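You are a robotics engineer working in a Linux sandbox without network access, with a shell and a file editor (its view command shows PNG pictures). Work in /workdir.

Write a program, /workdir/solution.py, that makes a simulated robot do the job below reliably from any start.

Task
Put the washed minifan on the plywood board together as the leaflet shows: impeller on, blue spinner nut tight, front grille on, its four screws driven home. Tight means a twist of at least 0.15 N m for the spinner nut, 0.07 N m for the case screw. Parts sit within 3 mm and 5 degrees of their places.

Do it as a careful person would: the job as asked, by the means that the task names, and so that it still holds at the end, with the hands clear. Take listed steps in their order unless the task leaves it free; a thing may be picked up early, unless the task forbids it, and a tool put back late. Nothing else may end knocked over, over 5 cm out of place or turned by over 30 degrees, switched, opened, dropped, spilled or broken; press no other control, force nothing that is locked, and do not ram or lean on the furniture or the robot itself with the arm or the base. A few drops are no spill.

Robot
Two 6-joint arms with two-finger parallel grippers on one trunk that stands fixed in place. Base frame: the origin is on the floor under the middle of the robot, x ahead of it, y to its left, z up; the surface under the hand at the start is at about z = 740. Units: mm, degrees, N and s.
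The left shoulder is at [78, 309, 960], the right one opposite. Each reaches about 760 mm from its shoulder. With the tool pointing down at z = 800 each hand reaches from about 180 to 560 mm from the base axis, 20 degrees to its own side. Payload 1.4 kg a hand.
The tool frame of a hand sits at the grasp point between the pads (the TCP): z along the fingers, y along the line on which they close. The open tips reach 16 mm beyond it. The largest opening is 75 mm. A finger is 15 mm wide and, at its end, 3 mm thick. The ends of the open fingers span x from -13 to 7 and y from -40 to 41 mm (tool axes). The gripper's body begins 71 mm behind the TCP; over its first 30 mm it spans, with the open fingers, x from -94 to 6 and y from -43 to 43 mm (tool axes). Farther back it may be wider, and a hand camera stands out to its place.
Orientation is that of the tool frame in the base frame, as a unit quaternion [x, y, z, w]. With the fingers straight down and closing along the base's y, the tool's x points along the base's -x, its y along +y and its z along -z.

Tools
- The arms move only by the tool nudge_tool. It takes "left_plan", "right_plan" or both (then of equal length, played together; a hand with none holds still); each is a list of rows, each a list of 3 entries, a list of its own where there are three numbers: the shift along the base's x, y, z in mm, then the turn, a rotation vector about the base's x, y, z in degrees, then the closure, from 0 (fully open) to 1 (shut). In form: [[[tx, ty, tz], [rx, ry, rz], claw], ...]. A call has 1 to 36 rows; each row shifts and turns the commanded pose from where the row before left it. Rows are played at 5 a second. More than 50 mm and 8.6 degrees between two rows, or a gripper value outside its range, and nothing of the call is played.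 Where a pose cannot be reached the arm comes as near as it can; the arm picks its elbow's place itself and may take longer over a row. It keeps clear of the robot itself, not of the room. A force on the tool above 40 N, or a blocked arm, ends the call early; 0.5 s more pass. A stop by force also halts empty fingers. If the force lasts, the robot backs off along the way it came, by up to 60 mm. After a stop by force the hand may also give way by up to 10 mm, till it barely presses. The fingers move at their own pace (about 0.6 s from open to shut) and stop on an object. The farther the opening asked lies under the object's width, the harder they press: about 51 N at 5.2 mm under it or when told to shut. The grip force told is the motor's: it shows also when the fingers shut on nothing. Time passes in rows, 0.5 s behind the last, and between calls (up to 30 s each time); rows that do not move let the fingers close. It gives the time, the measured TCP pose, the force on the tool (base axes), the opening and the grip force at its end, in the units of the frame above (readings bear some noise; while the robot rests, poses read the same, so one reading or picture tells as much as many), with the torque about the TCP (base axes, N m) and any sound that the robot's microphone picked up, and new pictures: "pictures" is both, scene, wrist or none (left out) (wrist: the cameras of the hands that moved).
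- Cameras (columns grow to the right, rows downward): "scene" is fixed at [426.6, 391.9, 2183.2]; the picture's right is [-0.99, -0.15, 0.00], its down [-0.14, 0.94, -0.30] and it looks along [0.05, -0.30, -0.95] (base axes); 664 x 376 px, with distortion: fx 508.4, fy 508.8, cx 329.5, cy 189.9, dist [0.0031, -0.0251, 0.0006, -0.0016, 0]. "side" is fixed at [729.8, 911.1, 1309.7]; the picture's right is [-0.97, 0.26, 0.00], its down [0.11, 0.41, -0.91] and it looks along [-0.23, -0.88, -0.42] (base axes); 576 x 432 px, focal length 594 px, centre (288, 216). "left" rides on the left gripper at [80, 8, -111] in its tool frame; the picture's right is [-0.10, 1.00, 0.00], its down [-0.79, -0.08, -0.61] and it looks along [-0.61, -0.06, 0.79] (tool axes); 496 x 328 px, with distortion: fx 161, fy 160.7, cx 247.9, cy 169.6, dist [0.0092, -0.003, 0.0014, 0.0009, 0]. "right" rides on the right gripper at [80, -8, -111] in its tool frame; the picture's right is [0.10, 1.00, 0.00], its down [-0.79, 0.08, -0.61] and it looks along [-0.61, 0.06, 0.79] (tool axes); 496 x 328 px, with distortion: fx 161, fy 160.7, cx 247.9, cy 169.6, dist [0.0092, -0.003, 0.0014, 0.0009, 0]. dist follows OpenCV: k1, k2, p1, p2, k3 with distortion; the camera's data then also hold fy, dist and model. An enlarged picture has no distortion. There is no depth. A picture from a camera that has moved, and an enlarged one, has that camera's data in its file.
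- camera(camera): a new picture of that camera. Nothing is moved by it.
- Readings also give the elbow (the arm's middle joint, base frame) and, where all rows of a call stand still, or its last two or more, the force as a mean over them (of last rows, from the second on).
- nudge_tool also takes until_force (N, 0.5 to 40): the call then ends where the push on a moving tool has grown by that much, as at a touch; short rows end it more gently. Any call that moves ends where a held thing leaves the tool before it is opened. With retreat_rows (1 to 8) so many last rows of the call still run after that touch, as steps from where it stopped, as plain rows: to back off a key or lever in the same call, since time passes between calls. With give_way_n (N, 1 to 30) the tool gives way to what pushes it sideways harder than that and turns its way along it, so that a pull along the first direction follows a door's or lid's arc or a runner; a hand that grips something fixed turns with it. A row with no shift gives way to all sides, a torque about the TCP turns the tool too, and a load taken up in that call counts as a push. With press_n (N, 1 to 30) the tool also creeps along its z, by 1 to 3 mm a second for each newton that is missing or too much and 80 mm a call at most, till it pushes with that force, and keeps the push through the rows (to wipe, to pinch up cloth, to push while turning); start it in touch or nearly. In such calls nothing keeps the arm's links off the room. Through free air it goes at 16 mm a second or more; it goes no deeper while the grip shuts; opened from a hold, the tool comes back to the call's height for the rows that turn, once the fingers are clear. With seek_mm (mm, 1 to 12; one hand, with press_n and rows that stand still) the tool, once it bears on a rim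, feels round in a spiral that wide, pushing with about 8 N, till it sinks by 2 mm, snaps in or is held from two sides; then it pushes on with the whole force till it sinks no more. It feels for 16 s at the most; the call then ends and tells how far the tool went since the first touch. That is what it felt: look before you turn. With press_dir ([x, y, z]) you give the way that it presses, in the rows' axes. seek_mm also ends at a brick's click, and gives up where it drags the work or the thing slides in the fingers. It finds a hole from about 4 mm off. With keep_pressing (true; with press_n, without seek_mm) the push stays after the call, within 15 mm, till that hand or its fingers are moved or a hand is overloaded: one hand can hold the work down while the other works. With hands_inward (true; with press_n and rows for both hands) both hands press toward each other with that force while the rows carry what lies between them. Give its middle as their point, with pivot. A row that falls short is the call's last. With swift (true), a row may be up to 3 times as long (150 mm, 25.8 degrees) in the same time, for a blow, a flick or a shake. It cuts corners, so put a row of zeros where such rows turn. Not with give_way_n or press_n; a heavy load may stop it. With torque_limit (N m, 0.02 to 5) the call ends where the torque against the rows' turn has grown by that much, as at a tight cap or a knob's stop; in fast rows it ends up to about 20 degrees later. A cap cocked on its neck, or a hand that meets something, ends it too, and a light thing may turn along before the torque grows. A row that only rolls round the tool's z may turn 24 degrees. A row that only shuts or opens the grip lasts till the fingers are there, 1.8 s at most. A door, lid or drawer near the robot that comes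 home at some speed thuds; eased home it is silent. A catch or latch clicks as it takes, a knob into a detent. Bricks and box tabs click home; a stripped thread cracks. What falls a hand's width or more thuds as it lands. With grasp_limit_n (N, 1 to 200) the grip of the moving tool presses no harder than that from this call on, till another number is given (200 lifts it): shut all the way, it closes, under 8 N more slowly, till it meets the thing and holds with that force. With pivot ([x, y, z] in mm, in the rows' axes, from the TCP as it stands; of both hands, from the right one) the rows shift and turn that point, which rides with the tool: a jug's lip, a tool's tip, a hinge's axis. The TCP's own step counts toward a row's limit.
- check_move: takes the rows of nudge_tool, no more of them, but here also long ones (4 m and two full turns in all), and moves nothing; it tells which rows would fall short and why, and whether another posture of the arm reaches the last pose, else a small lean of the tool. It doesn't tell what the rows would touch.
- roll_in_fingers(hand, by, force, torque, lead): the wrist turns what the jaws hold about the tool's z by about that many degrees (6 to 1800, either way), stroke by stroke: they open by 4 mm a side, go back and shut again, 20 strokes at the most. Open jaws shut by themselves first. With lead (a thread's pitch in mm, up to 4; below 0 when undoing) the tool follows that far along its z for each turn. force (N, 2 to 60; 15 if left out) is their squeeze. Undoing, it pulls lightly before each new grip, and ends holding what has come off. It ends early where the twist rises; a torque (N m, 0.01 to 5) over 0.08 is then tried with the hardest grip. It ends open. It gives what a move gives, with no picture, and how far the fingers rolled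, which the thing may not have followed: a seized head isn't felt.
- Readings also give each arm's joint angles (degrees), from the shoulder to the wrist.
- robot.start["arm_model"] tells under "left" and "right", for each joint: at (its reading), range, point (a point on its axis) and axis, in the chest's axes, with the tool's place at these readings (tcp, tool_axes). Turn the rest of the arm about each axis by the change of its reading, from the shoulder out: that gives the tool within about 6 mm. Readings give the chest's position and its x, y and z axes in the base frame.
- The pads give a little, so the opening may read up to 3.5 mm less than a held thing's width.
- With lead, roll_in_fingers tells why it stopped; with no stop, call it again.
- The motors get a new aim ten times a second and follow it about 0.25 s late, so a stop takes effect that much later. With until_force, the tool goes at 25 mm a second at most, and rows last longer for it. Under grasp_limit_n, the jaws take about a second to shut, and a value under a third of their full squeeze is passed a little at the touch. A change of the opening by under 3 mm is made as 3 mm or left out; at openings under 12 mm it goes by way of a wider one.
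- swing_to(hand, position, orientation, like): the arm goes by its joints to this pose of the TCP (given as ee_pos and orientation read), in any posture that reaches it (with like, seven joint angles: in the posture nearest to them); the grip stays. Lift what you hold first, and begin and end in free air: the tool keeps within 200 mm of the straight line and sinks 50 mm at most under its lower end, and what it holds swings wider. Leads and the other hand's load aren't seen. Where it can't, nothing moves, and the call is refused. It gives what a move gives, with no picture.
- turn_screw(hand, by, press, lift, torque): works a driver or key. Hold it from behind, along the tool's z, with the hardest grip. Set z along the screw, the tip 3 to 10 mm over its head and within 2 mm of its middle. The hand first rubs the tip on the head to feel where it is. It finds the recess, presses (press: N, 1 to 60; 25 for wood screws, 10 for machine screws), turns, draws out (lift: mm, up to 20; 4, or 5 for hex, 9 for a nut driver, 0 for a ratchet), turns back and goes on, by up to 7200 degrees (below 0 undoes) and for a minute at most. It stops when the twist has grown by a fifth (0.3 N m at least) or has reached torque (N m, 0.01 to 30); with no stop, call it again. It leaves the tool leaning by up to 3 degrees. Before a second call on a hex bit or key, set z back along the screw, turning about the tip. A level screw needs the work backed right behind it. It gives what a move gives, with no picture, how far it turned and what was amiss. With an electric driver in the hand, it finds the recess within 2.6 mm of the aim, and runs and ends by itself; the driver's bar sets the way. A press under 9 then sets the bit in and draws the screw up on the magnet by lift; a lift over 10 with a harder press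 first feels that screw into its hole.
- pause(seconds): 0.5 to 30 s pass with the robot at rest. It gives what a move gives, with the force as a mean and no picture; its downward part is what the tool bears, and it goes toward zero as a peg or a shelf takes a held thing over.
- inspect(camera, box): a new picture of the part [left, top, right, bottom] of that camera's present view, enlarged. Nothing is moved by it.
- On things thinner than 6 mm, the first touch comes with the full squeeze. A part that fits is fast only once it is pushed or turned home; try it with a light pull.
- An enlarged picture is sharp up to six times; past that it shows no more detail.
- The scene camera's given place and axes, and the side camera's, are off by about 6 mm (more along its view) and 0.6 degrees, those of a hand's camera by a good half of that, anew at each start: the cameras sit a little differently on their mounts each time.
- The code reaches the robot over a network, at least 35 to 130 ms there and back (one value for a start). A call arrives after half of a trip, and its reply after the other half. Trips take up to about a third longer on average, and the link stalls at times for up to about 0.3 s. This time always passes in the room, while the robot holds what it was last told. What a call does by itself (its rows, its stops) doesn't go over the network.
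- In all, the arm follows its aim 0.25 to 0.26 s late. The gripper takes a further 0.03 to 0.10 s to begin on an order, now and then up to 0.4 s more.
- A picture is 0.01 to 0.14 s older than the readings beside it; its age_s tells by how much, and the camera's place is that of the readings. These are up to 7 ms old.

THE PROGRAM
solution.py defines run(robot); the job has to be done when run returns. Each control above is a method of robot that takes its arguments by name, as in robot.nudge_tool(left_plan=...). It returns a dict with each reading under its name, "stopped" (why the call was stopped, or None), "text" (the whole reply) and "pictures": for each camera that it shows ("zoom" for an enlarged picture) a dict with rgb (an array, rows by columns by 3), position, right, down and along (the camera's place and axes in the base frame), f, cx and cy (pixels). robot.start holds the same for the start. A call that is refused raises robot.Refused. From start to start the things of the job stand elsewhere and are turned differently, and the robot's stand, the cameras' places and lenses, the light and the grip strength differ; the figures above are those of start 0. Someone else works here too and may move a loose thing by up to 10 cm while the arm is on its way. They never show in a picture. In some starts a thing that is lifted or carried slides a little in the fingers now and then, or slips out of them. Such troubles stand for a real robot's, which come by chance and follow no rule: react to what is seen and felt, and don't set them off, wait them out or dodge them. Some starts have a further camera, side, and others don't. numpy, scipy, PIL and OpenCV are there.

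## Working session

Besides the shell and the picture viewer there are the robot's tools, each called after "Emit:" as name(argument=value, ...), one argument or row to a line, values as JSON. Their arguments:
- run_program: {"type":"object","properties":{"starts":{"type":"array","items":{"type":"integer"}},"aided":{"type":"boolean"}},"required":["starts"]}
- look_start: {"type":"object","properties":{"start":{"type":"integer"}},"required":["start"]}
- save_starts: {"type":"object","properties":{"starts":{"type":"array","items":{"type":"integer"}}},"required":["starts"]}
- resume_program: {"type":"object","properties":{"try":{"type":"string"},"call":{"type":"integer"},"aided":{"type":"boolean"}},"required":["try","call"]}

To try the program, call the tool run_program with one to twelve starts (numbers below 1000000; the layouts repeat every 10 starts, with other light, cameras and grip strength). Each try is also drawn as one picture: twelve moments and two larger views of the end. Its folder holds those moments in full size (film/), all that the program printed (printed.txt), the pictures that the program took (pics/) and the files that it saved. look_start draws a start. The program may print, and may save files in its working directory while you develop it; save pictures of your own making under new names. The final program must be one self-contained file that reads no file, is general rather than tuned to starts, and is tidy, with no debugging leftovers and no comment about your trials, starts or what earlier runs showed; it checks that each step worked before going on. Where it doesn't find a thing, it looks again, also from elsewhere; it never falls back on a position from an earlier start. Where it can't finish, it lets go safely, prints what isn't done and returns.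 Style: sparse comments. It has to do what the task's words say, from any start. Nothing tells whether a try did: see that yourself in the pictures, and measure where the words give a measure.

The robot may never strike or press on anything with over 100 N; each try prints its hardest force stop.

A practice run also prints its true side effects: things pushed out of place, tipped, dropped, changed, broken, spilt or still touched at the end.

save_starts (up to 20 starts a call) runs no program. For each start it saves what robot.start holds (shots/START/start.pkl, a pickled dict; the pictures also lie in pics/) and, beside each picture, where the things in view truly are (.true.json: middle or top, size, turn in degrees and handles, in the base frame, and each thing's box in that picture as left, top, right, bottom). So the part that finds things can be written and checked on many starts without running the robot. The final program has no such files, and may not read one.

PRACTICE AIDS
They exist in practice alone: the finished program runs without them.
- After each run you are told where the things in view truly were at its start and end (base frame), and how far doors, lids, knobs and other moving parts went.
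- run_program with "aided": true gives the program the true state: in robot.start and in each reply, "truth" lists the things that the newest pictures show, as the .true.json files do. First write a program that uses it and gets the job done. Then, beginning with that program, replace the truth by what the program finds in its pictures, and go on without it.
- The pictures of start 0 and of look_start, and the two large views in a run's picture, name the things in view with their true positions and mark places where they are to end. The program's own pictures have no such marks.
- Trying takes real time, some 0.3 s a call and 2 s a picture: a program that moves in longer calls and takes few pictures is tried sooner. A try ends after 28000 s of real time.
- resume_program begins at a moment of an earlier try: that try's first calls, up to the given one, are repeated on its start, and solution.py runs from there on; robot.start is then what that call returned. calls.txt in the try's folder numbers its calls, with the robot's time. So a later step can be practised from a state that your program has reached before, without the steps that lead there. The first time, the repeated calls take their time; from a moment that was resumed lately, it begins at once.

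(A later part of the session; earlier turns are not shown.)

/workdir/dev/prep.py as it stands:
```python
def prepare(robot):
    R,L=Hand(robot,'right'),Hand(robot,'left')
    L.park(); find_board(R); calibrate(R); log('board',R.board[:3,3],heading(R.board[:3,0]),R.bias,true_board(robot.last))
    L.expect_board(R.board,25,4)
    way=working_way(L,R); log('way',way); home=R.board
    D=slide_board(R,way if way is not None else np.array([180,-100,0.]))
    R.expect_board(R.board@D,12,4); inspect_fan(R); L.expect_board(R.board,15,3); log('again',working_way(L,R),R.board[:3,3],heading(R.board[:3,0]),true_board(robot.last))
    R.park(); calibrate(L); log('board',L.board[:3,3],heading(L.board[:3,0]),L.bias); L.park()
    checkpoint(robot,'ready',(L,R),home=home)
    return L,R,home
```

```bash
cd /workdir && wc -l src/*.py dev/hooks.py dev/prep.py && cat src/a_geom.py src/b_vision.py src/c_parts.py
```

```text
   93 src/a_geom.py
  256 src/b_vision.py
  140 src/c_parts.py
  251 src/d_arm.py
  149 src/e_board.py
  161 src/f_loose.py
   63 src/g_fan.py
   75 src/h_screws.py
   48 src/i_drive.py
   73 dev/hooks.py
   10 dev/prep.py
 1319 total
import cv2
import numpy as np
from scipy.spatial.transform import Rotation

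# Units: mm, degrees, N. A pose is a 4 x 4 matrix.
X, Y, Z = np.eye(3)


def norm(v):
    return float(np.linalg.norm(v))


def unit(v):
    return np.asarray(v, float) / np.linalg.norm(v, axis=-1, keepdims=True)


def rot(v):
    return cv2.Rodrigues(np.radians(np.asarray(v, float)))[0]


def rotvec(R):
    return np.degrees(Rotation.from_matrix(R[:3, :3]).as_rotvec())


def pose(p=(0, 0, 0), R=np.eye(3)):
    T = np.eye(4)
    T[:3, :3], T[:3, 3] = R, p
    return T


def shift(x=0, y=0, z=0):
    return pose((x, y, z))


def spin(angle):
    return pose(R=rot(Z * angle))


def inv(T):
    return np.linalg.inv(T)


def at(T, points):
    return np.asarray(points, float) @ T[:3, :3].T + T[:3, 3]


def stepped(T, x):
    return T @ pose(x[:3], rot(x[3:]))


def swung(T, point, angle):
    """T turned round the upright through the point."""
    return pose(point, rot(Z * angle)) @ pose(-point) @ T


def offset(A, B):
    """The shift and turn, in the axes of A, that lead from A to B."""
    D = inv(A) @ B
    return np.r_[D[:3, 3], rotvec(D)]


def heading(v):
    return float(np.degrees(np.arctan2(v[1], v[0])))


def between(a, b):
    return float(np.degrees(np.arccos(np.clip(unit(a) @ unit(b), -1, 1))))


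def wrap(angle, period=360):
    return (angle + period / 2) % period - period / 2


def slopes(function, n, step=0.01):
    """The Jacobian of a function of n numbers, at zero."""
    zero = function(np.zeros(n))
    return np.stack([(function(step * e) - zero) / step for e in np.eye(n)], -1)


def spread(*deviations):
    """A pose's covariance from deviations along and about its axes: two numbers, or six."""
    return np.diag(np.repeat(deviations, 6 // len(deviations)) ** 2.0)


def carried(doubt, T):
    """The covariance of G @ T, given that of G."""
    slope = slopes(lambda x: offset(T, stepped(np.eye(4), x) @ T), 6)
    return slope @ doubt @ slope.T


def leaning(yaw, lean):
    """Tool axes with level jaws, the fingers leaning from straight down toward yaw."""
    return rot(Z * yaw) @ rot(-Y * lean) @ np.diag([-1.0, 1, -1])


# ---------------------------------------------------------------- pictures

TONES = {
    "light": lambda r, g, b: r + g + b + 40,
    "dark": lambda r, g, b: -(r + g + b + 40),
    "yellow": lambda r, g, b: np.maximum(np.minimum(r, g) - b, 0) + 15,
    "blue": lambda r, g, b: np.maximum(b - r + 20, 0) + 25,
    "orange": lambda r, g, b: np.maximum(r - 1.2 * g, 0) + 15,
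    "white": lambda r, g, b: 100 * (b + 10) / (r + 10),
}


class Shot:
    """An undistorted picture with its camera's pose."""

    def __init__(self, picture, camera=None):
        self.rgb = np.asarray(picture["rgb"], np.float32)
        self.f, self.centre = picture["f"], np.array([picture["cx"], picture["cy"]])
        if camera is None:
            axes = np.column_stack([picture[k] for k in ("right", "down", "along")])
            camera = pose(picture["position"], Rotation.from_matrix(axes).as_matrix())
        self.camera = camera
        self.free = np.ones(self.rgb.shape[:2], np.uint8)
        self.cache = {}

    def local(self, points):
        return (points - self.camera[:3, 3]) @ self.camera[:3, :3]

    def pixel(self, points):
        q = self.local(points)
        return self.centre + self.f * q[..., :2] / np.maximum(q[..., 2:], 1)

    def ray(self, pixel):
        d = (np.asarray(pixel, float) - self.centre) / self.f
        return np.concatenate([d, np.ones_like(d[..., :1])], -1) @ self.camera[:3, :3].T

    def on_plane(self, pixel, frame, z):
        """Where the pixel's ray meets the height z of frame, in that frame."""
        eye, d = at(inv(frame), self.camera[:3, 3]), self.ray(pixel) @ frame[:3, :3]
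        return eye + d * (z - eye[2]) / d[..., 2:]

    def hide(self, points):
        hull = cv2.convexHull(np.clip(self.pixel(points), -3000, 3000).astype(np.int32))
        cv2.fillConvexPoly(self.free, hull, 0)

    def sees(self, pixel):
        u, v = np.round(pixel[..., 0]).astype(int), np.round(pixel[..., 1]).astype(int)
        h, w = self.free.shape
        return (u > 2) & (u < w - 3) & (v > 2) & (v < h - 3) & (self.free[v.clip(0, h - 1), u.clip(0, w - 1)] > 0)

    def tone(self, name, blur=0.7):
        """A grey picture in which one kind of surface stands out."""
        if (name, blur) not in self.cache:
            self.cache[name, blur] = cv2.GaussianBlur(TONES[name](*np.moveaxis(self.rgb, 2, 0)), (0, 0), blur)
        return self.cache[name, blur]


class Ground:
    """A shot redrawn from straight above, at one height of a frame, 2 mm to a cell."""

    def __init__(self, shot, frame, z, half_x, half_y):
        x, y = np.meshgrid(np.arange(-half_x, half_x, 2.0), np.arange(-half_y, half_y, 2.0))
        self.points = np.dstack([x, y, np.full_like(x, z)])
        pixel = shot.pixel(at(frame, self.points))
        self.seen = shot.sees(pixel)
        self.r, self.g, self.b = np.moveaxis(sample(shot.rgb, pixel), 2, 0) + 1

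    def yellow(self):
        return self.seen & (self.b < 0.45 * self.g) & (self.g > 0.72 * self.r) & (self.g > 50)

    def pale(self):
        """Less coloured than the wood round it."""
        return self.seen & (self.b / self.r > 1.22 * np.percentile((self.b / self.r)[self.seen], 45))

    def white(self):
        return self.pale() & (self.b < 1.25 * self.r) & (self.b > 0.8 * np.median(self.b[self.seen]))

    def black(self):
        return self.pale() & (self.r < 0.6 * np.median(self.r[self.seen]))

    def blue(self):
        return self.seen & (self.b > 1.6 * self.r) & (self.b > 1.1 * self.g)

    def blobs(self, mask, area, bridge):
        """The middle and the heading of each patch of about this area, the likeliest first."""
        mask = cv2.morphologyEx(mask.astype(np.uint8), cv2.MORPH_OPEN, np.ones((2, 2), np.uint8))
        mask = cv2.morphologyEx(mask, cv2.MORPH_CLOSE, np.ones((bridge // 2 | 1,) * 2, np.uint8))
        _, labels, stats, _ = cv2.connectedComponentsWithStats(mask)
        misfit = abs(np.log(4 * stats[:, 4] / area))
        for k in (k for k in np.argsort(misfit) if k and misfit[k] < 0.9):
            points = self.points[labels == k]
            yield points.mean(0), heading(np.linalg.eigh(np.cov(points[:, :2].T))[1][:, 1])

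    def peaks(self, mask, radius, count):
        """The places round which the mask is densest, each with the share of the disc that it fills."""
        disc = cv2.getStructuringElement(cv2.MORPH_ELLIPSE, (int(radius) | 1,) * 2).astype(np.float32)
        share = cv2.filter2D(mask.astype(np.float32), -1, disc / disc.sum(), borderType=cv2.BORDER_CONSTANT)
        for _ in range(count):
            best = np.unravel_index(share.argmax(), share.shape)
            yield self.points[best], float(share[best])
            share[np.linalg.norm(self.points - self.points[best], axis=2) < 1.4 * radius] = 0


def sample(image, pixel):
    pixel = np.asarray(pixel, np.float32)
    flat = pixel.reshape(-1, pixel.shape[-2], 2)
    out = cv2.remap(image, flat[..., 0], flat[..., 1], cv2.INTER_LINEAR, borderMode=cv2.BORDER_REPLICATE)
    return out.reshape(pixel.shape[:-1] + image.shape[2:])


class Outline:
    """Points on a thing's edges. At each, its tone falls toward the direction out."""

    def __init__(self, eye):
        self.eye, self.parts = eye, []

    def add(self, points, along, out, tone, signed=True, weight=1.0, keep=None):
        shown = slice(None) if keep is None else keep(points)
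        points, along, out = (np.broadcast_to(a, points.shape)[shown] for a in (points, along, out))
        n = len(points)
        self.parts.append((points, along, out, np.full(n, tone, "U8"), np.full(n, signed), np.full(n, weight)))

    def ring(self, centre, radius, n, tone, side=0, hole=False, slope=0.0, **how):
        """side: 1 for the half that faces the eye, -1 for the other half."""
        a = (np.arange(n) + 0.5) * 2 * np.pi / n
        out = np.c_[np.cos(a), np.sin(a), 0 * a]
        points = np.asarray(centre, float) + radius * out
        shown = side * np.einsum("ij,ij->i", self.eye - points, out + slope * Z) >= 0
        self.add(points[shown], np.cross(Z, out[shown]), out[shown] * (-1 if hole else 1), tone, **how)

    def line(self, a, b, n, out, tone, **how):
        self.add(np.linspace(a, b, n), unit(np.subtract(b, a)), np.asarray(out, float), tone, **how)

    def flanks(self, centre, radius, z0, z1, n, tone, upper=None, **how):
        """The two side lines of an upright cylinder, or of a cone with another upper radius."""
        centre = np.array([centre[0], centre[1], 0.0])
        toward = (self.eye - centre) * (1, 1, 0)
        if norm(toward) > 1.2 * radius:
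            for sign in (1, -1):
                out = rot(Z * sign * np.degrees(np.arccos(radius / norm(toward)))) @ unit(toward)
                self.line(centre + radius * out + z0 * Z, centre + (upper or radius) * out + z1 * Z, n, out, tone, **how)

    def band(self, z, radius, n, tone, out, **how):
        """The line between two colours round an upright cylinder, as far as it faces the eye."""
        a = np.radians(heading(self.eye) + np.linspace(-55, 55, n // 2))
        radial = np.c_[np.cos(a), np.sin(a), 0 * a]
        self.add(radius * radial + z * Z, np.cross(Z, radial), out, tone, **how)


def in_sight(eye, points, centre, radius, z0, z1, inner=0.0):
    """Whether the lines from the eye to the points pass clear of an upright cylinder or tube."""
    heights = np.linspace(z0, z1, 6)[:, None]
    t = (heights - points[:, 2]) / (eye[2] - points[:, 2])
    r = np.linalg.norm(points[:, :2] + t[..., None] * (eye - points)[:, :2] - centre[:2], axis=2)
    return ~((t > 1e-4) & (r < radius) & (r >= inner)).any(0)


class Edges:
    """An outline as one shot shows it with the thing at a given pose."""

    def __init__(self, shot, model, T, margin=0):
        outline = Outline(at(inv(T), shot.camera[:3, 3]))
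        model(outline)
        points, along, out, tone, signed, weight = (np.concatenate(a) for a in zip(*outline.parts))
        pixel = shot.pixel(at(T, points))
        tangent = shot.pixel(at(T, points + 0.1 * along)) - pixel + 1e-9
        normal = unit(tangent[:, ::-1] * (1, -1))
        normal *= np.sign(((shot.pixel(at(T, points + 0.1 * out)) - pixel) * normal).sum(1) + 1e-12)[:, None]
        size = np.array(shot.free.shape[::-1])
        shown = (abs(pixel - size / 2) < size / 2 + margin).all(1) if margin else shot.sees(pixel)
        self.points, self.pixel, self.normal = points[shown], pixel[shown], normal[shown]
        self.tone, self.signed, self.weight = tone[shown], signed[shown], weight[shown]

    def fall(self, shot, pixel, span, blur):
        """How much the tone falls across each edge at pixel[edge, candidate]: as it is, and as a share of it."""
        inside, outside = np.ones((2,) + pixel.shape[:2], np.float32)
        for name in set(self.tone):
            k = self.tone == name
            image, step = shot.tone(name, blur), self.normal[k, None] * span
            inside[k], outside[k] = sample(image, pixel[k] - step), sample(image, pixel[k] + step)
        fall = np.where(self.signed[:, None], inside - outside, abs(inside - outside)) * shot.sees(pixel)
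        return fall, 2 * fall / abs(inside + outside)

    def nearest(self, shot, reach):
        """The offset of the best edge along each normal, whether there is one, and its contrast."""
        s = np.arange(-reach - 1, reach + 1.01, 0.5)
        g, contrast = self.fall(shot, self.pixel[:, None] + self.normal[:, None] * s[:, None], 1.0, 0.7)
        peak = (g[:, 1:-1] >= g[:, :-2]) & (g[:, 1:-1] > g[:, 2:]) & (contrast[:, 1:-1] > 0.03)
        merit = peak * np.tanh(contrast[:, 1:-1] / 0.25) * np.exp(-(s[1:-1] / reach) ** 2)
        k, i = merit.argmax(1) + 1, np.arange(len(g))
        a, b, c = g[i, k - 1], g[i, k], g[i, k + 1]
        return s[k] + 0.25 * (a - c) / np.minimum(a - 2 * b + c, -1e-6), merit.max(1) > 0, contrast[i, k]


class Fit:
    """The pose of an outline in a shot, from a guess and its covariance. score is the share of edges found."""

    def __init__(self, shot, model, guess, doubt, tries=4):
        self.shot, self.model, self.guess, self.doubt = shot, model, guess, doubt
        self.pose, self.score, self.merit, self.count = guess, 0.0, -np.inf, 0
        self.information = np.zeros((6, 6))
        for start in self.starts(tries):
            self.refine(start)

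    def starts(self, tries):
        """Draws poses from the covariance and slides each over the picture."""
        shot, found = self.shot, []
        first = Edges(shot, self.model, self.guess, 40)
        if len(first.points) < 8:
            return []
        middle = first.points.mean(0)
        slope = slopes(lambda x: shot.pixel(at(stepped(self.guess, x), middle)), 6)
        scatter = slope @ self.doubt @ slope.T + 0.5 * np.eye(2)
        gain = self.doubt @ slope.T @ np.linalg.inv(scatter)
        reach = 3 * np.sqrt(scatter.diagonal().max())
        blur = float(np.clip(np.ceil(reach / 20), 1, 3))
        line = np.arange(-min(reach // blur, 45), min(reach // blur, 45) + 1) * blur
        grid = np.stack(np.meshgrid(line, line), -1).reshape(-1, 2)
        far = (grid @ np.linalg.inv(scatter) * grid).sum(1)
        grid, far = grid[far < 10], far[far < 10]
        draws = np.random.default_rng(0).multivariate_normal(np.zeros(6), self.doubt, tries)
        draws[0] = 0
        for x in draws - draws @ slope.T @ gain.T:
            edges = Edges(shot, self.model, stepped(self.guess, x), 40)
            if len(edges.points) < 8:
                continue
            contrast = edges.fall(shot, edges.pixel[:, None] + grid, blur, blur)[1]
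            merit = edges.weight @ np.tanh(contrast / 0.25) * np.exp(-far / 40)
            for _ in range(2):
                best = merit.argmax()
                found.append((merit[best], stepped(self.guess, x + gain @ grid[best])))
                merit[np.linalg.norm(grid - grid[best], axis=1) < 3 * blur] = -1e9
        return [self.guess] + [T for _, T in sorted(found, key=lambda item: -item[0])[:2 + tries // 3]]

    def refine(self, T):
        shot, prior = self.shot, np.linalg.inv(self.doubt)
        for reach in (7, 6, 4.5, 3.5, 2.5, 2, 1.5):
            edges = Edges(shot, self.model, T)
            if len(edges.points) < 8:
                return
            away, found, contrast = edges.nearest(shot, reach)
            slope = slopes(lambda x: (shot.pixel(at(stepped(T, x), edges.points)) * edges.normal).sum(1), 6)
            x, noise = np.zeros(6), max(reach / 4, 0.5)
            before, link = offset(self.guess, T), slopes(lambda x: offset(self.guess, stepped(T, x)), 6)
            for _ in range(4):
                w = found * edges.weight / (1 + ((away - slope @ x) / noise) ** 2) / noise ** 2 / 3
                information = slope.T @ (w[:, None] * slope)
                x = np.linalg.solve(information + link.T @ prior @ link, slope.T @ (w * away) - link.T @ prior @ before)
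            T = stepped(T, x)
        close = found * np.exp(-((away - slope @ x) / 1.2) ** 2) * edges.weight
        merit = close @ np.tanh(abs(contrast) / 0.15) - 0.5 * before @ prior @ before
        if merit > self.merit:
            self.pose, self.merit, self.information = T, merit, information
            self.score, self.count = close.sum() / edges.weight.sum(), len(close)


# ---------------------------------------------------------------- the parts
# Each part's frame has z up and its origin on the axis.

HOLES = 76.1 * np.array([[-1, 1, 0], [1, 1, 0], [1, -1, 0], [-1, -1, 0]])
HOLDERS = np.array([[174, -126, -70], [220, -126, -70], [174, -76, -70], [220, -76, -70.0]])
TABLE, BOARD, RIM_HEIGHT = 740.0, 14.0, 87.0
EAR, SCREW, HEAD, STANDING = 7.0, 18.5, 4.5, 11.6


def posts(o):
    """The board's posts and the bosses in them, in the cage's frame."""
    clear = lambda p: in_sight(o.eye, p, 0 * Z, 100, -60, 12)
    for hole in HOLES:
        o.flanks(hole, 16, -30, -80, 8, "dark", keep=clear)
        o.ring(hole - 85 * Z, 16, 16, "dark", side=1, keep=clear, weight=0.5)


def cage(o):
    """Origin at the height of the rim's top."""
    off_bosses = lambda p: np.linalg.norm(p[:, None, :2] - HOLES[:, :2], axis=2).min(1) > 18
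    outside = lambda p: (np.hypot(p[:, 0], p[:, 1]) > 99) & in_sight(o.eye, p, 0 * Z, 93, -60, 0)
    o.ring((0, 0, 0), 80, 90, "yellow", side=1, hole=True)
    o.ring((0, 0, 0), 80, 90, "light", side=-1, hole=True)
    o.ring((0, 0, 0), 92, 100, "yellow", side=-1, keep=off_bosses)
    o.ring((0, 0, 0), 92, 100, "light", side=1, keep=off_bosses)
    o.ring((0, 0, -8), 91, 60, "yellow", side=1, keep=off_bosses, weight=0.5)
    o.ring((0, 0, -8), 80, 50, "yellow", side=-1, hole=True, weight=0.5)
    for hole in HOLES:
        o.ring(hole - 0.6 * Z, 2.2, 8, "light", hole=True)
        o.ring(hole - 1.5 * Z, 12, 20, "yellow", side=-1, keep=outside)
        o.ring(hole - 1.5 * Z, 12, 20, "light", side=1, keep=outside, weight=0.5)
        o.flanks(hole, 12, -4, -14, 3, "yellow", keep=outside)
    posts(o)


def holders(o):
    """The pegs in which the screws stand, in the cage's frame."""
    for top in HOLDERS:
        o.flanks(top, 9, top[2] - 2, top[2] - 14, 6, "dark")
        o.ring(top - 17 * Z, 9, 20, "dark", side=1)
        o.ring(top, 9, 20, "dark", side=-1, keep=lambda p: in_sight(o.eye, p, top, 5.5, top[2] + 5, top[2] + 12))


def grille(o):
    """Origin in the face that rests on the cage's rim."""
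    clear = lambda p: in_sight(o.eye, p, 0 * Z, 98, 5, 16) & (np.hypot(p[:, 0], p[:, 1]) > 101)
    past_knob = lambda p: in_sight(o.eye, p, 0 * Z, 23, 18, 35)
    o.ring((0, 0, 17), 79.8, 90, "yellow", hole=True, keep=past_knob)
    o.ring((0, 0, 17), 94, 90, "yellow", keep=past_knob, signed=False, weight=0.5)
    o.ring((0, 0, 12), 99, 90, "yellow", side=1, slope=1, keep=past_knob, signed=False, weight=0.5)
    o.ring((0, 0, 34.3), 17, 24, "yellow", hole=True)
    o.ring((0, 0, 34.3), 4.7, 10, "blue")
    for hole in HOLES:
        o.ring(hole + (EAR - 1) * Z, 2.9, 10, "light", hole=True, side=-1, keep=clear)
        o.ring(hole + 5 * Z, 26, 36, "yellow", side=1, slope=1, keep=clear, signed=False)


def impeller(o):
    """Origin under the hub."""
    o.ring((0, 0, 30), 4.3, 24, "light", hole=True, weight=2)
    o.ring((0, 0, 28.5), 16.2, 40, "light", side=1, signed=False)
    o.ring((0, 0, 28.5), 16.2, 40, "light", side=-1, signed=False, weight=0.5)
    o.flanks(0 * Z, 16.2, 17, 27, 8, "light", signed=False, weight=0.5)


def nut(o):
    """Origin under the nut."""
    o.ring((0, 0, 19), 12, 36, "blue", side=-1, slope=-2)
    o.ring((0, 0, 19), 12, 36, "light", side=1, signed=False, weight=0.3)
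    o.flanks(0 * Z, 13.8, 3, 13, 10, "blue")
    o.ring((0, 0, 2.2), 13.8, 36, "blue", side=1)


def head(o):
    """Origin in the middle of the top of a screw's head."""
    o.ring((0, 0, 0), 2.85, 24, "light", hole=True)
    o.ring((0, 0, 0), 3.65, 24, "light", side=1)
    o.ring((0, 0, -1), 4.4, 24, "white", side=-1, weight=0.5)


def head_on_ear(o):
    head(o)
    o.ring((0, 0, -1), 4.45, 32, "white")


def screw(o):
    head(o)
    o.flanks(0 * Z, 2.5, -7, 2 - SCREW, 12, "white")
    o.ring((0, 0, 1.3 - SCREW), 2.45, 16, "white", side=1)


def screw_in_holder(o):
    head(o)
    o.flanks(0 * Z, 2.5, -7.5, -10.5, 4, "white")
    o.flanks(0 * Z, 9, -14, -26, 10, "dark")
    o.ring((0, 0, -STANDING - 17), 9, 24, "dark", side=1)
    o.ring((0, 0, -STANDING), 9, 24, "dark", side=-1, keep=lambda p: in_sight(o.eye, p, 0 * Z, 5.5, -6, 1))


def driver_tip(o):
    """Origin in the tip, z toward the handle."""
    off_handle = lambda p: in_sight(o.eye, p, 0 * Z, 14, 103, 190)
    o.flanks(0 * Z, 2.9, 4, 13, 8, "dark", upper=3)
    o.band(14, 3, 8, "dark", Z)
    o.flanks(0 * Z, 3, 16, 98, 20, "light", signed=False, weight=0.5, keep=off_handle)
    o.flanks(0 * Z, 13.2, 106, 123, 8, "orange")
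    o.band(126.2, 13, 24, "orange", Z)


def screwdriver(o):
    driver_tip(o)
    o.flanks(0 * Z, 13.8, 129, 148, 8, "dark", upper=16.6)
    o.flanks(0 * Z, 16.9, 152, 186, 8, "dark")
    o.flanks(0 * Z, 16.6, 191, 196, 4, "orange", upper=15.6)
    o.band(189.5, 16, 24, "orange", -Z)


# A finger's edges as the hand's camera sees them: x, distance from the pad's plane, z (tool axes).
FINGER_BACK = np.array([[6, 3.15, 13], [6, 6, -3], [6, 7.4, -11], [6, 11.7, -22], [6, 18.75, -38]])
FINGER_FACE = np.array([[-4.6, -0.1, 15], [-18.2, 0.2, 2], [-26.7, 0.7, -8], [-38, 1.5, -20], [-53.8, 3, -34]])


def open_fingers(o):
    for sign in (1, -1):
        place = lambda p: (np.asarray(p) + (0, 37.5, 0)) * (1, sign, 1)
        for edge, out in ((FINGER_BACK, sign * Y), (FINGER_FACE, -sign * Y)):
            for a, b in zip(edge, edge[1:]):
                o.line(place(a + 0.1 * (b - a)), place(b + 0.1 * (a - b)), 8, out, "dark")
        o.line(place((3, -0.1, 15)), place((-3.7, -0.1, 15)), 6, -sign * Y, "dark")
        o.line(place((6, 1.1, 15.5)), place((6, 1.9, 15.5)), 4, Z, "dark")


def gripper_hulls(gap):
    """Convex pieces that cover the gripper, in tool axes."""
    tip = [[8, -1, 17], [8, 4, 17], [-6, -1, 17], [8, 9, -11], [8, -1, -11], [-31, -0.5, -11]]
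    root = [[8, 9, -11], [8, -1, -11], [-31, -0.5, -11], [8, 30, -58], [8, 30, -72], [8, -1, -72], [-80, 2, -58]]
    body = [[x, y, z] for x in (-96, 14) for y in (-62, 62) for z in (-64, -110)]
    return [(np.array(piece) + (0, gap / 2, 0)) * (1, sign, 1) for piece in (tip, root) for sign in (1, -1)] + [np.array(body)]
```

```bash
cd /workdir && cat src/d_arm.py src/e_board.py
```

```text
# ---------------------------------------------------------------- the arms
# Joints: turn, shoulder, elbow, wrist pitch, wrist side, roll.

SHOULDER, UPPER_ARM, FOREARM, WRIST, ELBOW_KINK = 20.0, 264.0, 252.2, 74.0, 13.76
WRIST_TO_TCP = np.array([44, 0, 166.3])
LOWEST = np.array([-148, -88, 2, -88, -88, -118])
HIGHEST = np.array([148, 118, 175, 88, 88, 118])
STIFFNESS = np.array([300, 450, 270, 12.5, 12, 12]) * 1000 / np.degrees(1) ** 2
MID_REACH = np.array([0, 25, 110, 45, 0, 0])
OPEN, FINGER_CORNER = 75.0, np.array([6, 0, 15.5])
HAND_HULL = np.array([[x, y, z] for x, z, half in ((101, -119, 22), (88, -105, 22), (40, -120, 12), (6, -70, 50), (-105, -58, 50))
                      for y in (-half, 0, half)])


class Failed(Exception):
    pass


def forward(base, q):
    turn = rot(Z * q[0])
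    upper, fore, wrist = (turn @ rot(Y * a) for a in (q[1], q[1] + q[2] - ELBOW_KINK, q[1] + q[2] + q[3]))
    R = wrist @ rot(-X * q[4]) @ rot(Z * q[5])
    links = SHOULDER * turn[:, 0] + UPPER_ARM * upper[:, 2] + FOREARM * fore[:, 2] + WRIST * wrist[:, 2]
    return pose(base + links + R @ WRIST_TO_TCP, R)


def inverse(base, T):
    w = at(T, -WRIST_TO_TCP) - base
    turn = heading(w)
    w, R = w @ rot(Z * turn), rot(-Z * turn) @ T[:3, :3]
    pitch = heading((R[2, 2], R[0, 2])) % 360
    side = np.degrees(np.arcsin(R[1, 2]))
    r, _, h = w - WRIST * rot(Y * pitch)[:, 2] - SHOULDER * X
    bend = np.arccos(np.clip((r * r + h * h - UPPER_ARM ** 2 - FOREARM ** 2) / (2 * UPPER_ARM * FOREARM), -1, 1))
    shoulder = heading((h, r)) - heading((UPPER_ARM + FOREARM * np.cos(bend), FOREARM * np.sin(bend)))
    elbow = np.degrees(bend) + ELBOW_KINK
    roll = heading(rot(X * side) @ rot(-Y * pitch) @ R[:, 0])
    return np.array([turn, shoulder, elbow, pitch - shoulder - elbow, side, roll])


def joint_errors(q, bias):
    """How far the joints are from their readings q.

    bias holds six fixed offsets, which turn the tool but hardly shift it in mid reach, and the shift
    that is left there. Near full stretch the joints cannot make up for the offsets' whole shift.
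    """
    q = np.r_[q[:2], max(q[2], ELBOW_KINK + 2), q[3:]]
    way = bias[6:] + (forward(0, MID_REACH) - forward(0, MID_REACH + bias[:6]))[:3, 3]
    made_up = 1000 * (inverse(0, pose(way / 1000) @ forward(0, q)) - q)
    return bias[:6] + made_up * 8 / max(abs(made_up).max(), 8)


class Hand:
    """An arm with its gripper and camera.

    The joints' readings are off by some degrees. Each sight of the fan refines these errors and the
    board's pose (the cage's frame, x toward the screwdriver), and all poses here are corrected by them.
    """

    def __init__(self, robot, side):
        self.robot, self.side = robot, side
        start = robot.start
        self.base = np.add(start["chest position"], start["arm_model"][side]["point"][0] * (X + Y))
        self.bias, self.board, self.claw = np.zeros(9), shift(z=TABLE + BOARD + RIM_HEIGHT), 0.0
        self.doubt = np.diag(np.array([1, 1, 1, 4, 3, 4, 4, 4, 7, 300, 300, 1, 0.2, 0.2, 90]) ** 2)
        self.load = np.zeros((0, 3))
        self.take(start)
        self.aim = self.reading
        self.wide = Shot(start["pictures"][side])
        self.mount = inv(self.reading) @ self.wide.camera

    def take(self, reply):
        self.reply = reply
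        R = Rotation.from_quat(reply[self.side + "_orientation"]).as_matrix()
        self.reading = pose(reply[self.side + "_ee_pos"], R)
        self.joints = inverse(self.base, self.reading)
        self.gap = reply[self.side + "_finger_gap"]
        self.force, self.twist = np.array(reply[self.side + "_ft_force"]), reply[self.side + "_moment"][2]

    @property
    def pose(self):
        return self.true_pose(self.joints, self.bias)

    def true_pose(self, q, bias):
        return forward(self.base, q + joint_errors(q, bias))

    def angles(self, T):
        """What the joints read when the hand truly has this pose."""
        q = true = inverse(self.base, T)
        for _ in range(5):
            q = true - joint_errors(q, self.bias)
        return q

    def room(self, T):
        """The degrees that the nearest joint has left at this pose; a straight elbow counts as a limit."""
        q = self.angles(T)
        stretch = min(q[2], inverse(self.base, T)[2]) - ELBOW_KINK - 8
        return min((q - LOWEST).min(), (HIGHEST - q).min(), stretch)

    def pushing(self, T, force):
        """The pose to aim at so that the soft joints, held at T, push straight down with this force."""
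        q = self.angles(T)
        lever = slopes(lambda x: forward(self.base, q + x)[2, 3], 6)
        return self.true_pose(q - force * lever / STIFFNESS, self.bias)

    def toward(self, point):
        return heading(np.asarray(point) - self.base)

    def rows(self, goals, pace):
        rows, last = [], self.aim
        for goal in goals:
            aim = forward(self.base, self.angles(goal))
            way, turn = aim[:3, 3] - last[:3, 3], rotvec(aim @ inv(last))
            n = int(max(np.ceil(norm(way) / pace[0]), np.ceil(norm(turn) / pace[1]), 1))
            rows, last = rows + n * [[(way / n).tolist(), (turn / n).tolist(), self.claw]], aim
        return rows, last

    def move(self, *goals, gap=None, pace=(30, 8), rest=0, **how):
        """Goes through the poses in straight lines. Returns why it was stopped, or None."""
        self.claw = self.claw if gap is None else 1 - gap / OPEN
        rows, self.aim = self.rows(goals, pace)
        rows += rest * [[[0, 0, 0], [0, 0, 0], self.claw]]
        for first in range(0, len(rows), 36):
            self.take(self.robot.nudge_tool(**{self.side + "_plan": rows[first:first + 36]}, **how))
            stopped = self.reply["stopped"] or ("out of reach" if "out of reach" in self.reply["text"] else None)
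            if stopped:
                self.aim = self.reading
                return stopped
        return None

    def settle(self, goal, point=0 * Z, within=0.6):
        """Brings a point of the hand to its place in free air, although the joints lag."""
        for _ in range(5):
            miss = (at(self.pose, point) - at(goal, point)) * (1, 1, 0.5)
            if max(norm(miss), norm(offset(self.pose, goal)[3:])) < within or self.force[2] > 8:
                break
            self.aim = self.reading
            self.move(goal, pace=(10, 4))

    def can(self, *goals):
        """Whether the arm can go through the poses without meeting its limits or the trunk."""
        if min(map(self.room, goals)) < 2:
            return False
        route = self.route(goals[0], 80)[:-1]
        rows, _ = self.rows(route[::len(route) // 15 + 1] + list(goals), (500, 120))
        return "fall short" not in self.robot.check_move(**{self.side + "_plan": rows[:36]})["text"]

    def clear(self, T):
        """Whether the gripper's body and the camera stay off the board and the fan at this pose."""
        p = at(inv(self.board) @ T, HAND_HULL)
        return (p[:, 2] > np.where(np.hypot(p[:, 0], p[:, 1]) < 135, 24, 10 - RIM_HEIGHT)).all()

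    def shot(self, point=None, radius=0.0):
        """A picture of a ball round the point, or of the whole view, with the gripper masked."""
        self.wide.camera = self.pose @ self.mount
        size = np.array(self.wide.free.shape[::-1])
        middle, half = size / 2, size / 2
        if point is not None:
            depth = max(self.wide.local(point)[2], 30)
            half = size * np.clip(self.wide.f * radius * norm(self.wide.local(point)) / depth ** 2 / size[1], 1 / 12, 0.5)
            middle = np.clip(self.wide.pixel(point), half, size - half)
        box = [int(round(a)) for a in np.r_[middle - half, middle + half]]
        shot = Shot(self.robot.inspect(camera=self.side, box=box)["pictures"]["zoom"], self.wide.camera)
        for hull in gripper_hulls(self.gap):
            shot.hide(at(self.pose, hull))
        return shot

    def viewpoint(self, point, distance, lean=0, aside=0):
        """A pose in reach, near this lean, from which the camera sees the point clear of the fingers."""
        for more in sorted(range(-40, 61, 5), key=abs):
            R = leaning(self.toward(point) + aside, lean + more)
            T = pose(point - R @ (self.mount[:3, 3] + distance * rot(-Y * 16)[:, 2]), R)
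            if self.clear(T) and self.can(T):
                return T
        return None

    def raised(self, T, height):
        """T at least this high over the rim and with its load over all things, drawn in as far as the reach asks."""
        p = at(inv(self.board) @ T, np.vstack([HAND_HULL, self.load]))
        under = np.interp(np.hypot(p[:, 0], p[:, 1]), (140, 210), (42, -42)) - p[:, 2]
        T = shift(z=max(self.board[2, 3] + height - T[2, 3], under.max(), 0)) @ T
        for _ in range(15):
            if inverse(self.base, T)[2] < ELBOW_KINK + 15:
                T = pose(10 * unit((self.base - T[:3, 3]) * (X + Y))) @ T
        return self.true_pose(np.clip(self.angles(T), LOWEST + 2, HIGHEST - 2), self.bias)

    def route(self, goal, height):
        a, b = (inverse(self.base, self.raised(T, height)) for T in (self.pose, goal))
        steps = np.linspace(a, b, int(abs(b - a).max() / (4 if len(self.load) else 15)) + 2)
        return [self.raised(forward(self.base, q), height) for q in steps] + [goal]

    def travel(self, goal, height=80, gap=None):
        """Up, across and down to the goal, through free air. Ends early if the load falls."""
        for more in (0, 60, 120):
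            self.aim = self.reading
            stopped = self.move(*self.route(goal, height + more), gap=gap, rest=1)
            if not stopped or "left the tool" in stopped:
                return stopped or self.settle(goal, within=5)
            self.move(shift(40, 0, 20) @ self.pose)
        raise Failed(f"the {self.side} arm was stopped on its way: {stopped}")

    def relax(self):
        """Takes the load off the joints by aiming where they are."""
        self.move(self.pose)

    def park(self, height=170):
        yaw = np.sign(self.base[1]) * 30
        self.travel(self.raised(pose((self.base + 300 * rot(Z * yaw)[:, 0]) * (X + Y), leaning(yaw, 10)), height))

    def seen_with(self, x, T):
        """Where T on the board would show if the offsets and the board's pose were off by x."""
        true = self.true_pose(self.joints, self.bias + x[:9])
        return self.pose @ inv(true) @ stepped(self.board, x[9:]) @ inv(self.board) @ T

    def doubt_of(self, T):
        slope = slopes(lambda x: offset(T, self.seen_with(x, T)), 15)
        return slope @ self.doubt @ slope.T + spread(1.5, 0.3)

    def learn(self, seen, information):
        """Takes in a sight of the board's frame."""
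        noise = np.linalg.inv(information + 1e-4 * np.eye(6)) + spread(0.8, 0.15)
        misfit = lambda x: offset(seen, self.seen_with(x, self.board))
        x = np.zeros(15)
        for _ in range(4):
            slope = slopes(lambda dx: misfit(x + dx), 15)
            gain = self.doubt @ slope.T @ np.linalg.inv(slope @ self.doubt @ slope.T + noise)
            x = gain @ (slope @ x - misfit(x))
        self.bias, self.board = self.bias + x[:9], stepped(self.board, x[9:])
        self.doubt = self.doubt - gain @ slope @ self.doubt + np.diag(6 * [0.03 ** 2] + 3 * [0.2 ** 2] + 6 * [0])
        self.doubt = (self.doubt + self.doubt.T) / 2

    def expect_board(self, board, shifted, turned):
        """Forgets where on the table the board lies, but for this guess."""
        self.board = board
        for k, deviation in ((9, shifted), (10, shifted), (14, turned)):
            self.doubt[k], self.doubt[:, k] = 0, 0
            self.doubt[k, k] = deviation ** 2

    def find_camera(self):
        """Corrects the camera's place on the hand by the open fingers, seen against a light ground."""
        fit = Fit(self.bare_shot(), open_fingers, self.pose, spread(3, 0.3), 8)
        if fit.score > 0.75:
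            self.mount = inv(fit.pose) @ self.pose @ self.mount
        return fit.score > 0.75

    def bare_shot(self):
        shot = self.shot(at(self.pose, (0, 0, 0)), 38)
        shot.free[:] = 1
        return shot


# ---------------------------------------------------------------- the board

DRIVER_LEAN, DRIVER_REACH, DRIVER_SWING = 70, 157.0, 50
PEG = HOLDERS[0]


def look_from(hand, point, distance, lean=0, aside=0, gap=None):
    view = hand.viewpoint(point, distance, lean, aside)
    if view is not None:
        hand.travel(view, gap=gap)
    return view is not None


def sight(hand, model=cage, tries=6, radius=140):
    """Looks at the fan on the board from where the hand is. Returns its pose as seen, or None."""
    fit = Fit(hand.shot(at(hand.board, -25 * Z), radius), model, hand.board, hand.doubt_of(hand.board), tries)
    if fit.score < 0.6:
        return None
    hand.learn(fit.pose, fit.information)
    return fit.pose


def inspect_fan(hand, model=cage, views=((270, 0, 0),)):
    """Sights the fan from the given distances, leans and sides, and from others where that fails."""
    wanted, seen = len(views), None
    for view in (*views, (270, 30, 25), (270, 30, -25), (300, 10, 0)):
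        found = sight(hand, model, 24, 160) if look_from(hand, hand.board[:3, 3], *view) else None
        seen, wanted = (seen, wanted) if found is None else (found, wanted - 1)
        if not wanted:
            break
    if seen is None:
        raise Failed("the fan is not to be seen")
    return seen


def search_cage(hand, shot):
    level = shift(z=hand.board[2, 3])
    middle = level @ pose(hand.base * (X + Y) + 550 * unit(hand.pose[:3, 2] * (X + Y)))
    ground, best = Ground(shot, middle, -30, 450, 450), None
    for point, share in ground.peaks(ground.yellow(), 90, 4):
        for yaw in (0, 30, 60) if share > 0.2 and (best is None or best.score < 0.72) else ():
            hand.expect_board(middle @ pose(point * (X + Y), rot(Z * yaw)), 25, 10)
            fit = Fit(shot, cage, hand.board, hand.doubt_of(hand.board), 15)
            if fit.count > 150 and (best is None or fit.score > best.score):
                best = fit
    return best if best and best.score > 0.6 else None


def find_board(hand):
    """Finds the cage, and by the grille beside it which way the board lies."""
    ahead = hand.toward((600, 0, 0))
    for aside, out in ((0, 430), (30, 400), (-30, 400), (0, 300), (60, 350)):
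        yaw = ahead + aside
        place = (hand.base + out * rot(Z * yaw)[:, 0]) * (X + Y) + (hand.board[2, 3] + 230) * Z
        hand.travel(pose(place, leaning(yaw, 35)), 200, gap=OPEN)
        shot = hand.shot()
        fit = search_cage(hand, shot)
        if fit is None:
            continue
        ground = Ground(shot, fit.pose, -70, 360, 360)
        ways = [a for a in (0, 90, 180, 270) if abs(wrap(heading(fit.pose[:3, 1]) + a)) < 85]
        shares = [ground.yellow()[np.linalg.norm((ground.points - rot(Z * a) @ (-255 * X))[..., :2], axis=2) < 90].mean()
                  for a in ways]
        if max(shares) > 0.25:
            seen = fit.pose @ spin(ways[np.argmax(shares)])
            hand.expect_board(pose(seen[:3, 3] * (X + Y) + hand.board[2, 3] * Z, rot(Z * heading(seen[:3, 0]))), 60, 10)
            hand.learn(seen, np.linalg.inv(spread(3, 1)))
            return
    raise Failed("the board with the cage was not found")


def calibrate(hand):
    for point in ((40, -130, -87), (200, -20, -87), (-150, -100, -87)):
        place = at(hand.board, point)
        R = leaning(hand.toward(place), 15)
        hand.travel(hand.raised(pose(place - R @ (hand.mount[:3, 3] + 400 * rot(-Y * 32)[:, 2]), R), 120), gap=OPEN)
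        if hand.find_camera():
            return inspect_fan(hand, views=((270, 30, -30), (270, 30, 30), (380, 45, 0)))
    raise Failed(f"the {hand.side} camera does not show the fingers clearly")


def gripping(point, yaw, lean):
    """The pose with the fingers' lowest corners level with the point and their pads over it."""
    R = leaning(yaw, lean)
    return pose(point - min(6 - lean / 8, 4) * rot(Z * yaw)[:, 0] - R @ FINGER_CORNER, R)


def driving_pose(hand, head, swing):
    return pose(head + DRIVER_REACH * Z, leaning(hand.toward(head) + swing, DRIVER_LEAN))


def drawn(way):
    """How the board moves, in its own axes, when its peg is drawn this way."""
    turn = np.degrees(np.cross(PEG, way)[2] / (235 ** 2 + PEG[:2] @ PEG[:2]))
    return pose(PEG + way) @ spin(turn) @ pose(-PEG)


def working_way(left, right):
    """The least slide of the board that brings the screws into the right arm's reach and the fan into the left's."""
    def room(way):
        heads = at(right.board @ drawn(way), HOLES + 30 * Z)
        poses = [driving_pose(right, head, swing) for head in heads for swing in (-DRIVER_SWING, DRIVER_SWING)]
        poses += [gripping(head + 30 * Z, right.toward(head), 42) for head in heads]
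        knobs = at(left.board @ drawn(way), [[-250, 0, -20], [0, 0, 60]])
        return min(*map(right.room, poses), *(left.room(pose(p, leaning(left.toward(p), 42))) for p in knobs))

    ways = sorted((np.array([x, -y, 0.0]) for x in range(0, 181, 10) for y in range(0, 101, 10)), key=norm)
    return next((way for way in ways if room(way) > 3), None)


def grip_peg(hand, run):
    """Takes the board by one of its pegs, so that the arm can draw it along the run."""
    middle = at(hand.board, HOLDERS.mean(0))
    find = lambda: Fit(hand.shot(middle, 70), holders, hand.board, hand.doubt_of(hand.board), 12)
    for aside in (0, 30, -30, 0):
        fit = find() if look_from(hand, middle, 230, 10, aside, gap=38) else None
        if fit is None or fit.score < 0.6:
            continue
        start = at(fit.pose, PEG - 12 * Z)
        grips = (gripping(start, hand.toward(start + run / 2), lean) for lean in (15, 0, 25, 35, 45, -15))
        grip = next((T for T in grips if hand.can(shift(z=40) @ T, T, pose(run + 15 * unit(run)) @ T, pose(run + 50 * Z) @ T)), None)
        if grip is None:
            break
        hand.travel(shift(z=40) @ grip, 0)
        fit = find()
        grip = pose((fit.score > 0.5) * (at(fit.pose, PEG - 12 * Z) - start)) @ grip
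        hand.move(shift(z=30) @ grip, grip, pace=(8, 4), rest=1)
        hand.settle(grip, within=1.5)
        hand.move(gap=0, rest=1, grasp_limit_n=200)
        if 13 < hand.gap < 21:
            return
        hand.move(gap=38, rest=1)
    raise Failed("the board could not be taken by its peg")


def slide_board(hand, way):
    """Draws the board this way, in its own axes. Returns how it has moved."""
    run = hand.board[:3, :3] @ way * (X + Y)
    grip_peg(hand, run)
    before = hand.pose
    if not hand.move(pose(run) @ before, pace=(6, 3), rest=1):
        hand.move(pose(2 * (before[:3, 3] + run) - hand.pose[:3, 3], before[:3, :3]), pace=(4, 3), rest=1)
    hand.relax()
    moved = (hand.pose[:3, 3] - before[:3, 3]) @ hand.board[:3, :3] * (X + Y)
    hand.move(gap=38, rest=1)
    hand.move(shift(z=50) @ hand.pose, pace=(12, 4))
    return drawn(moved)
```

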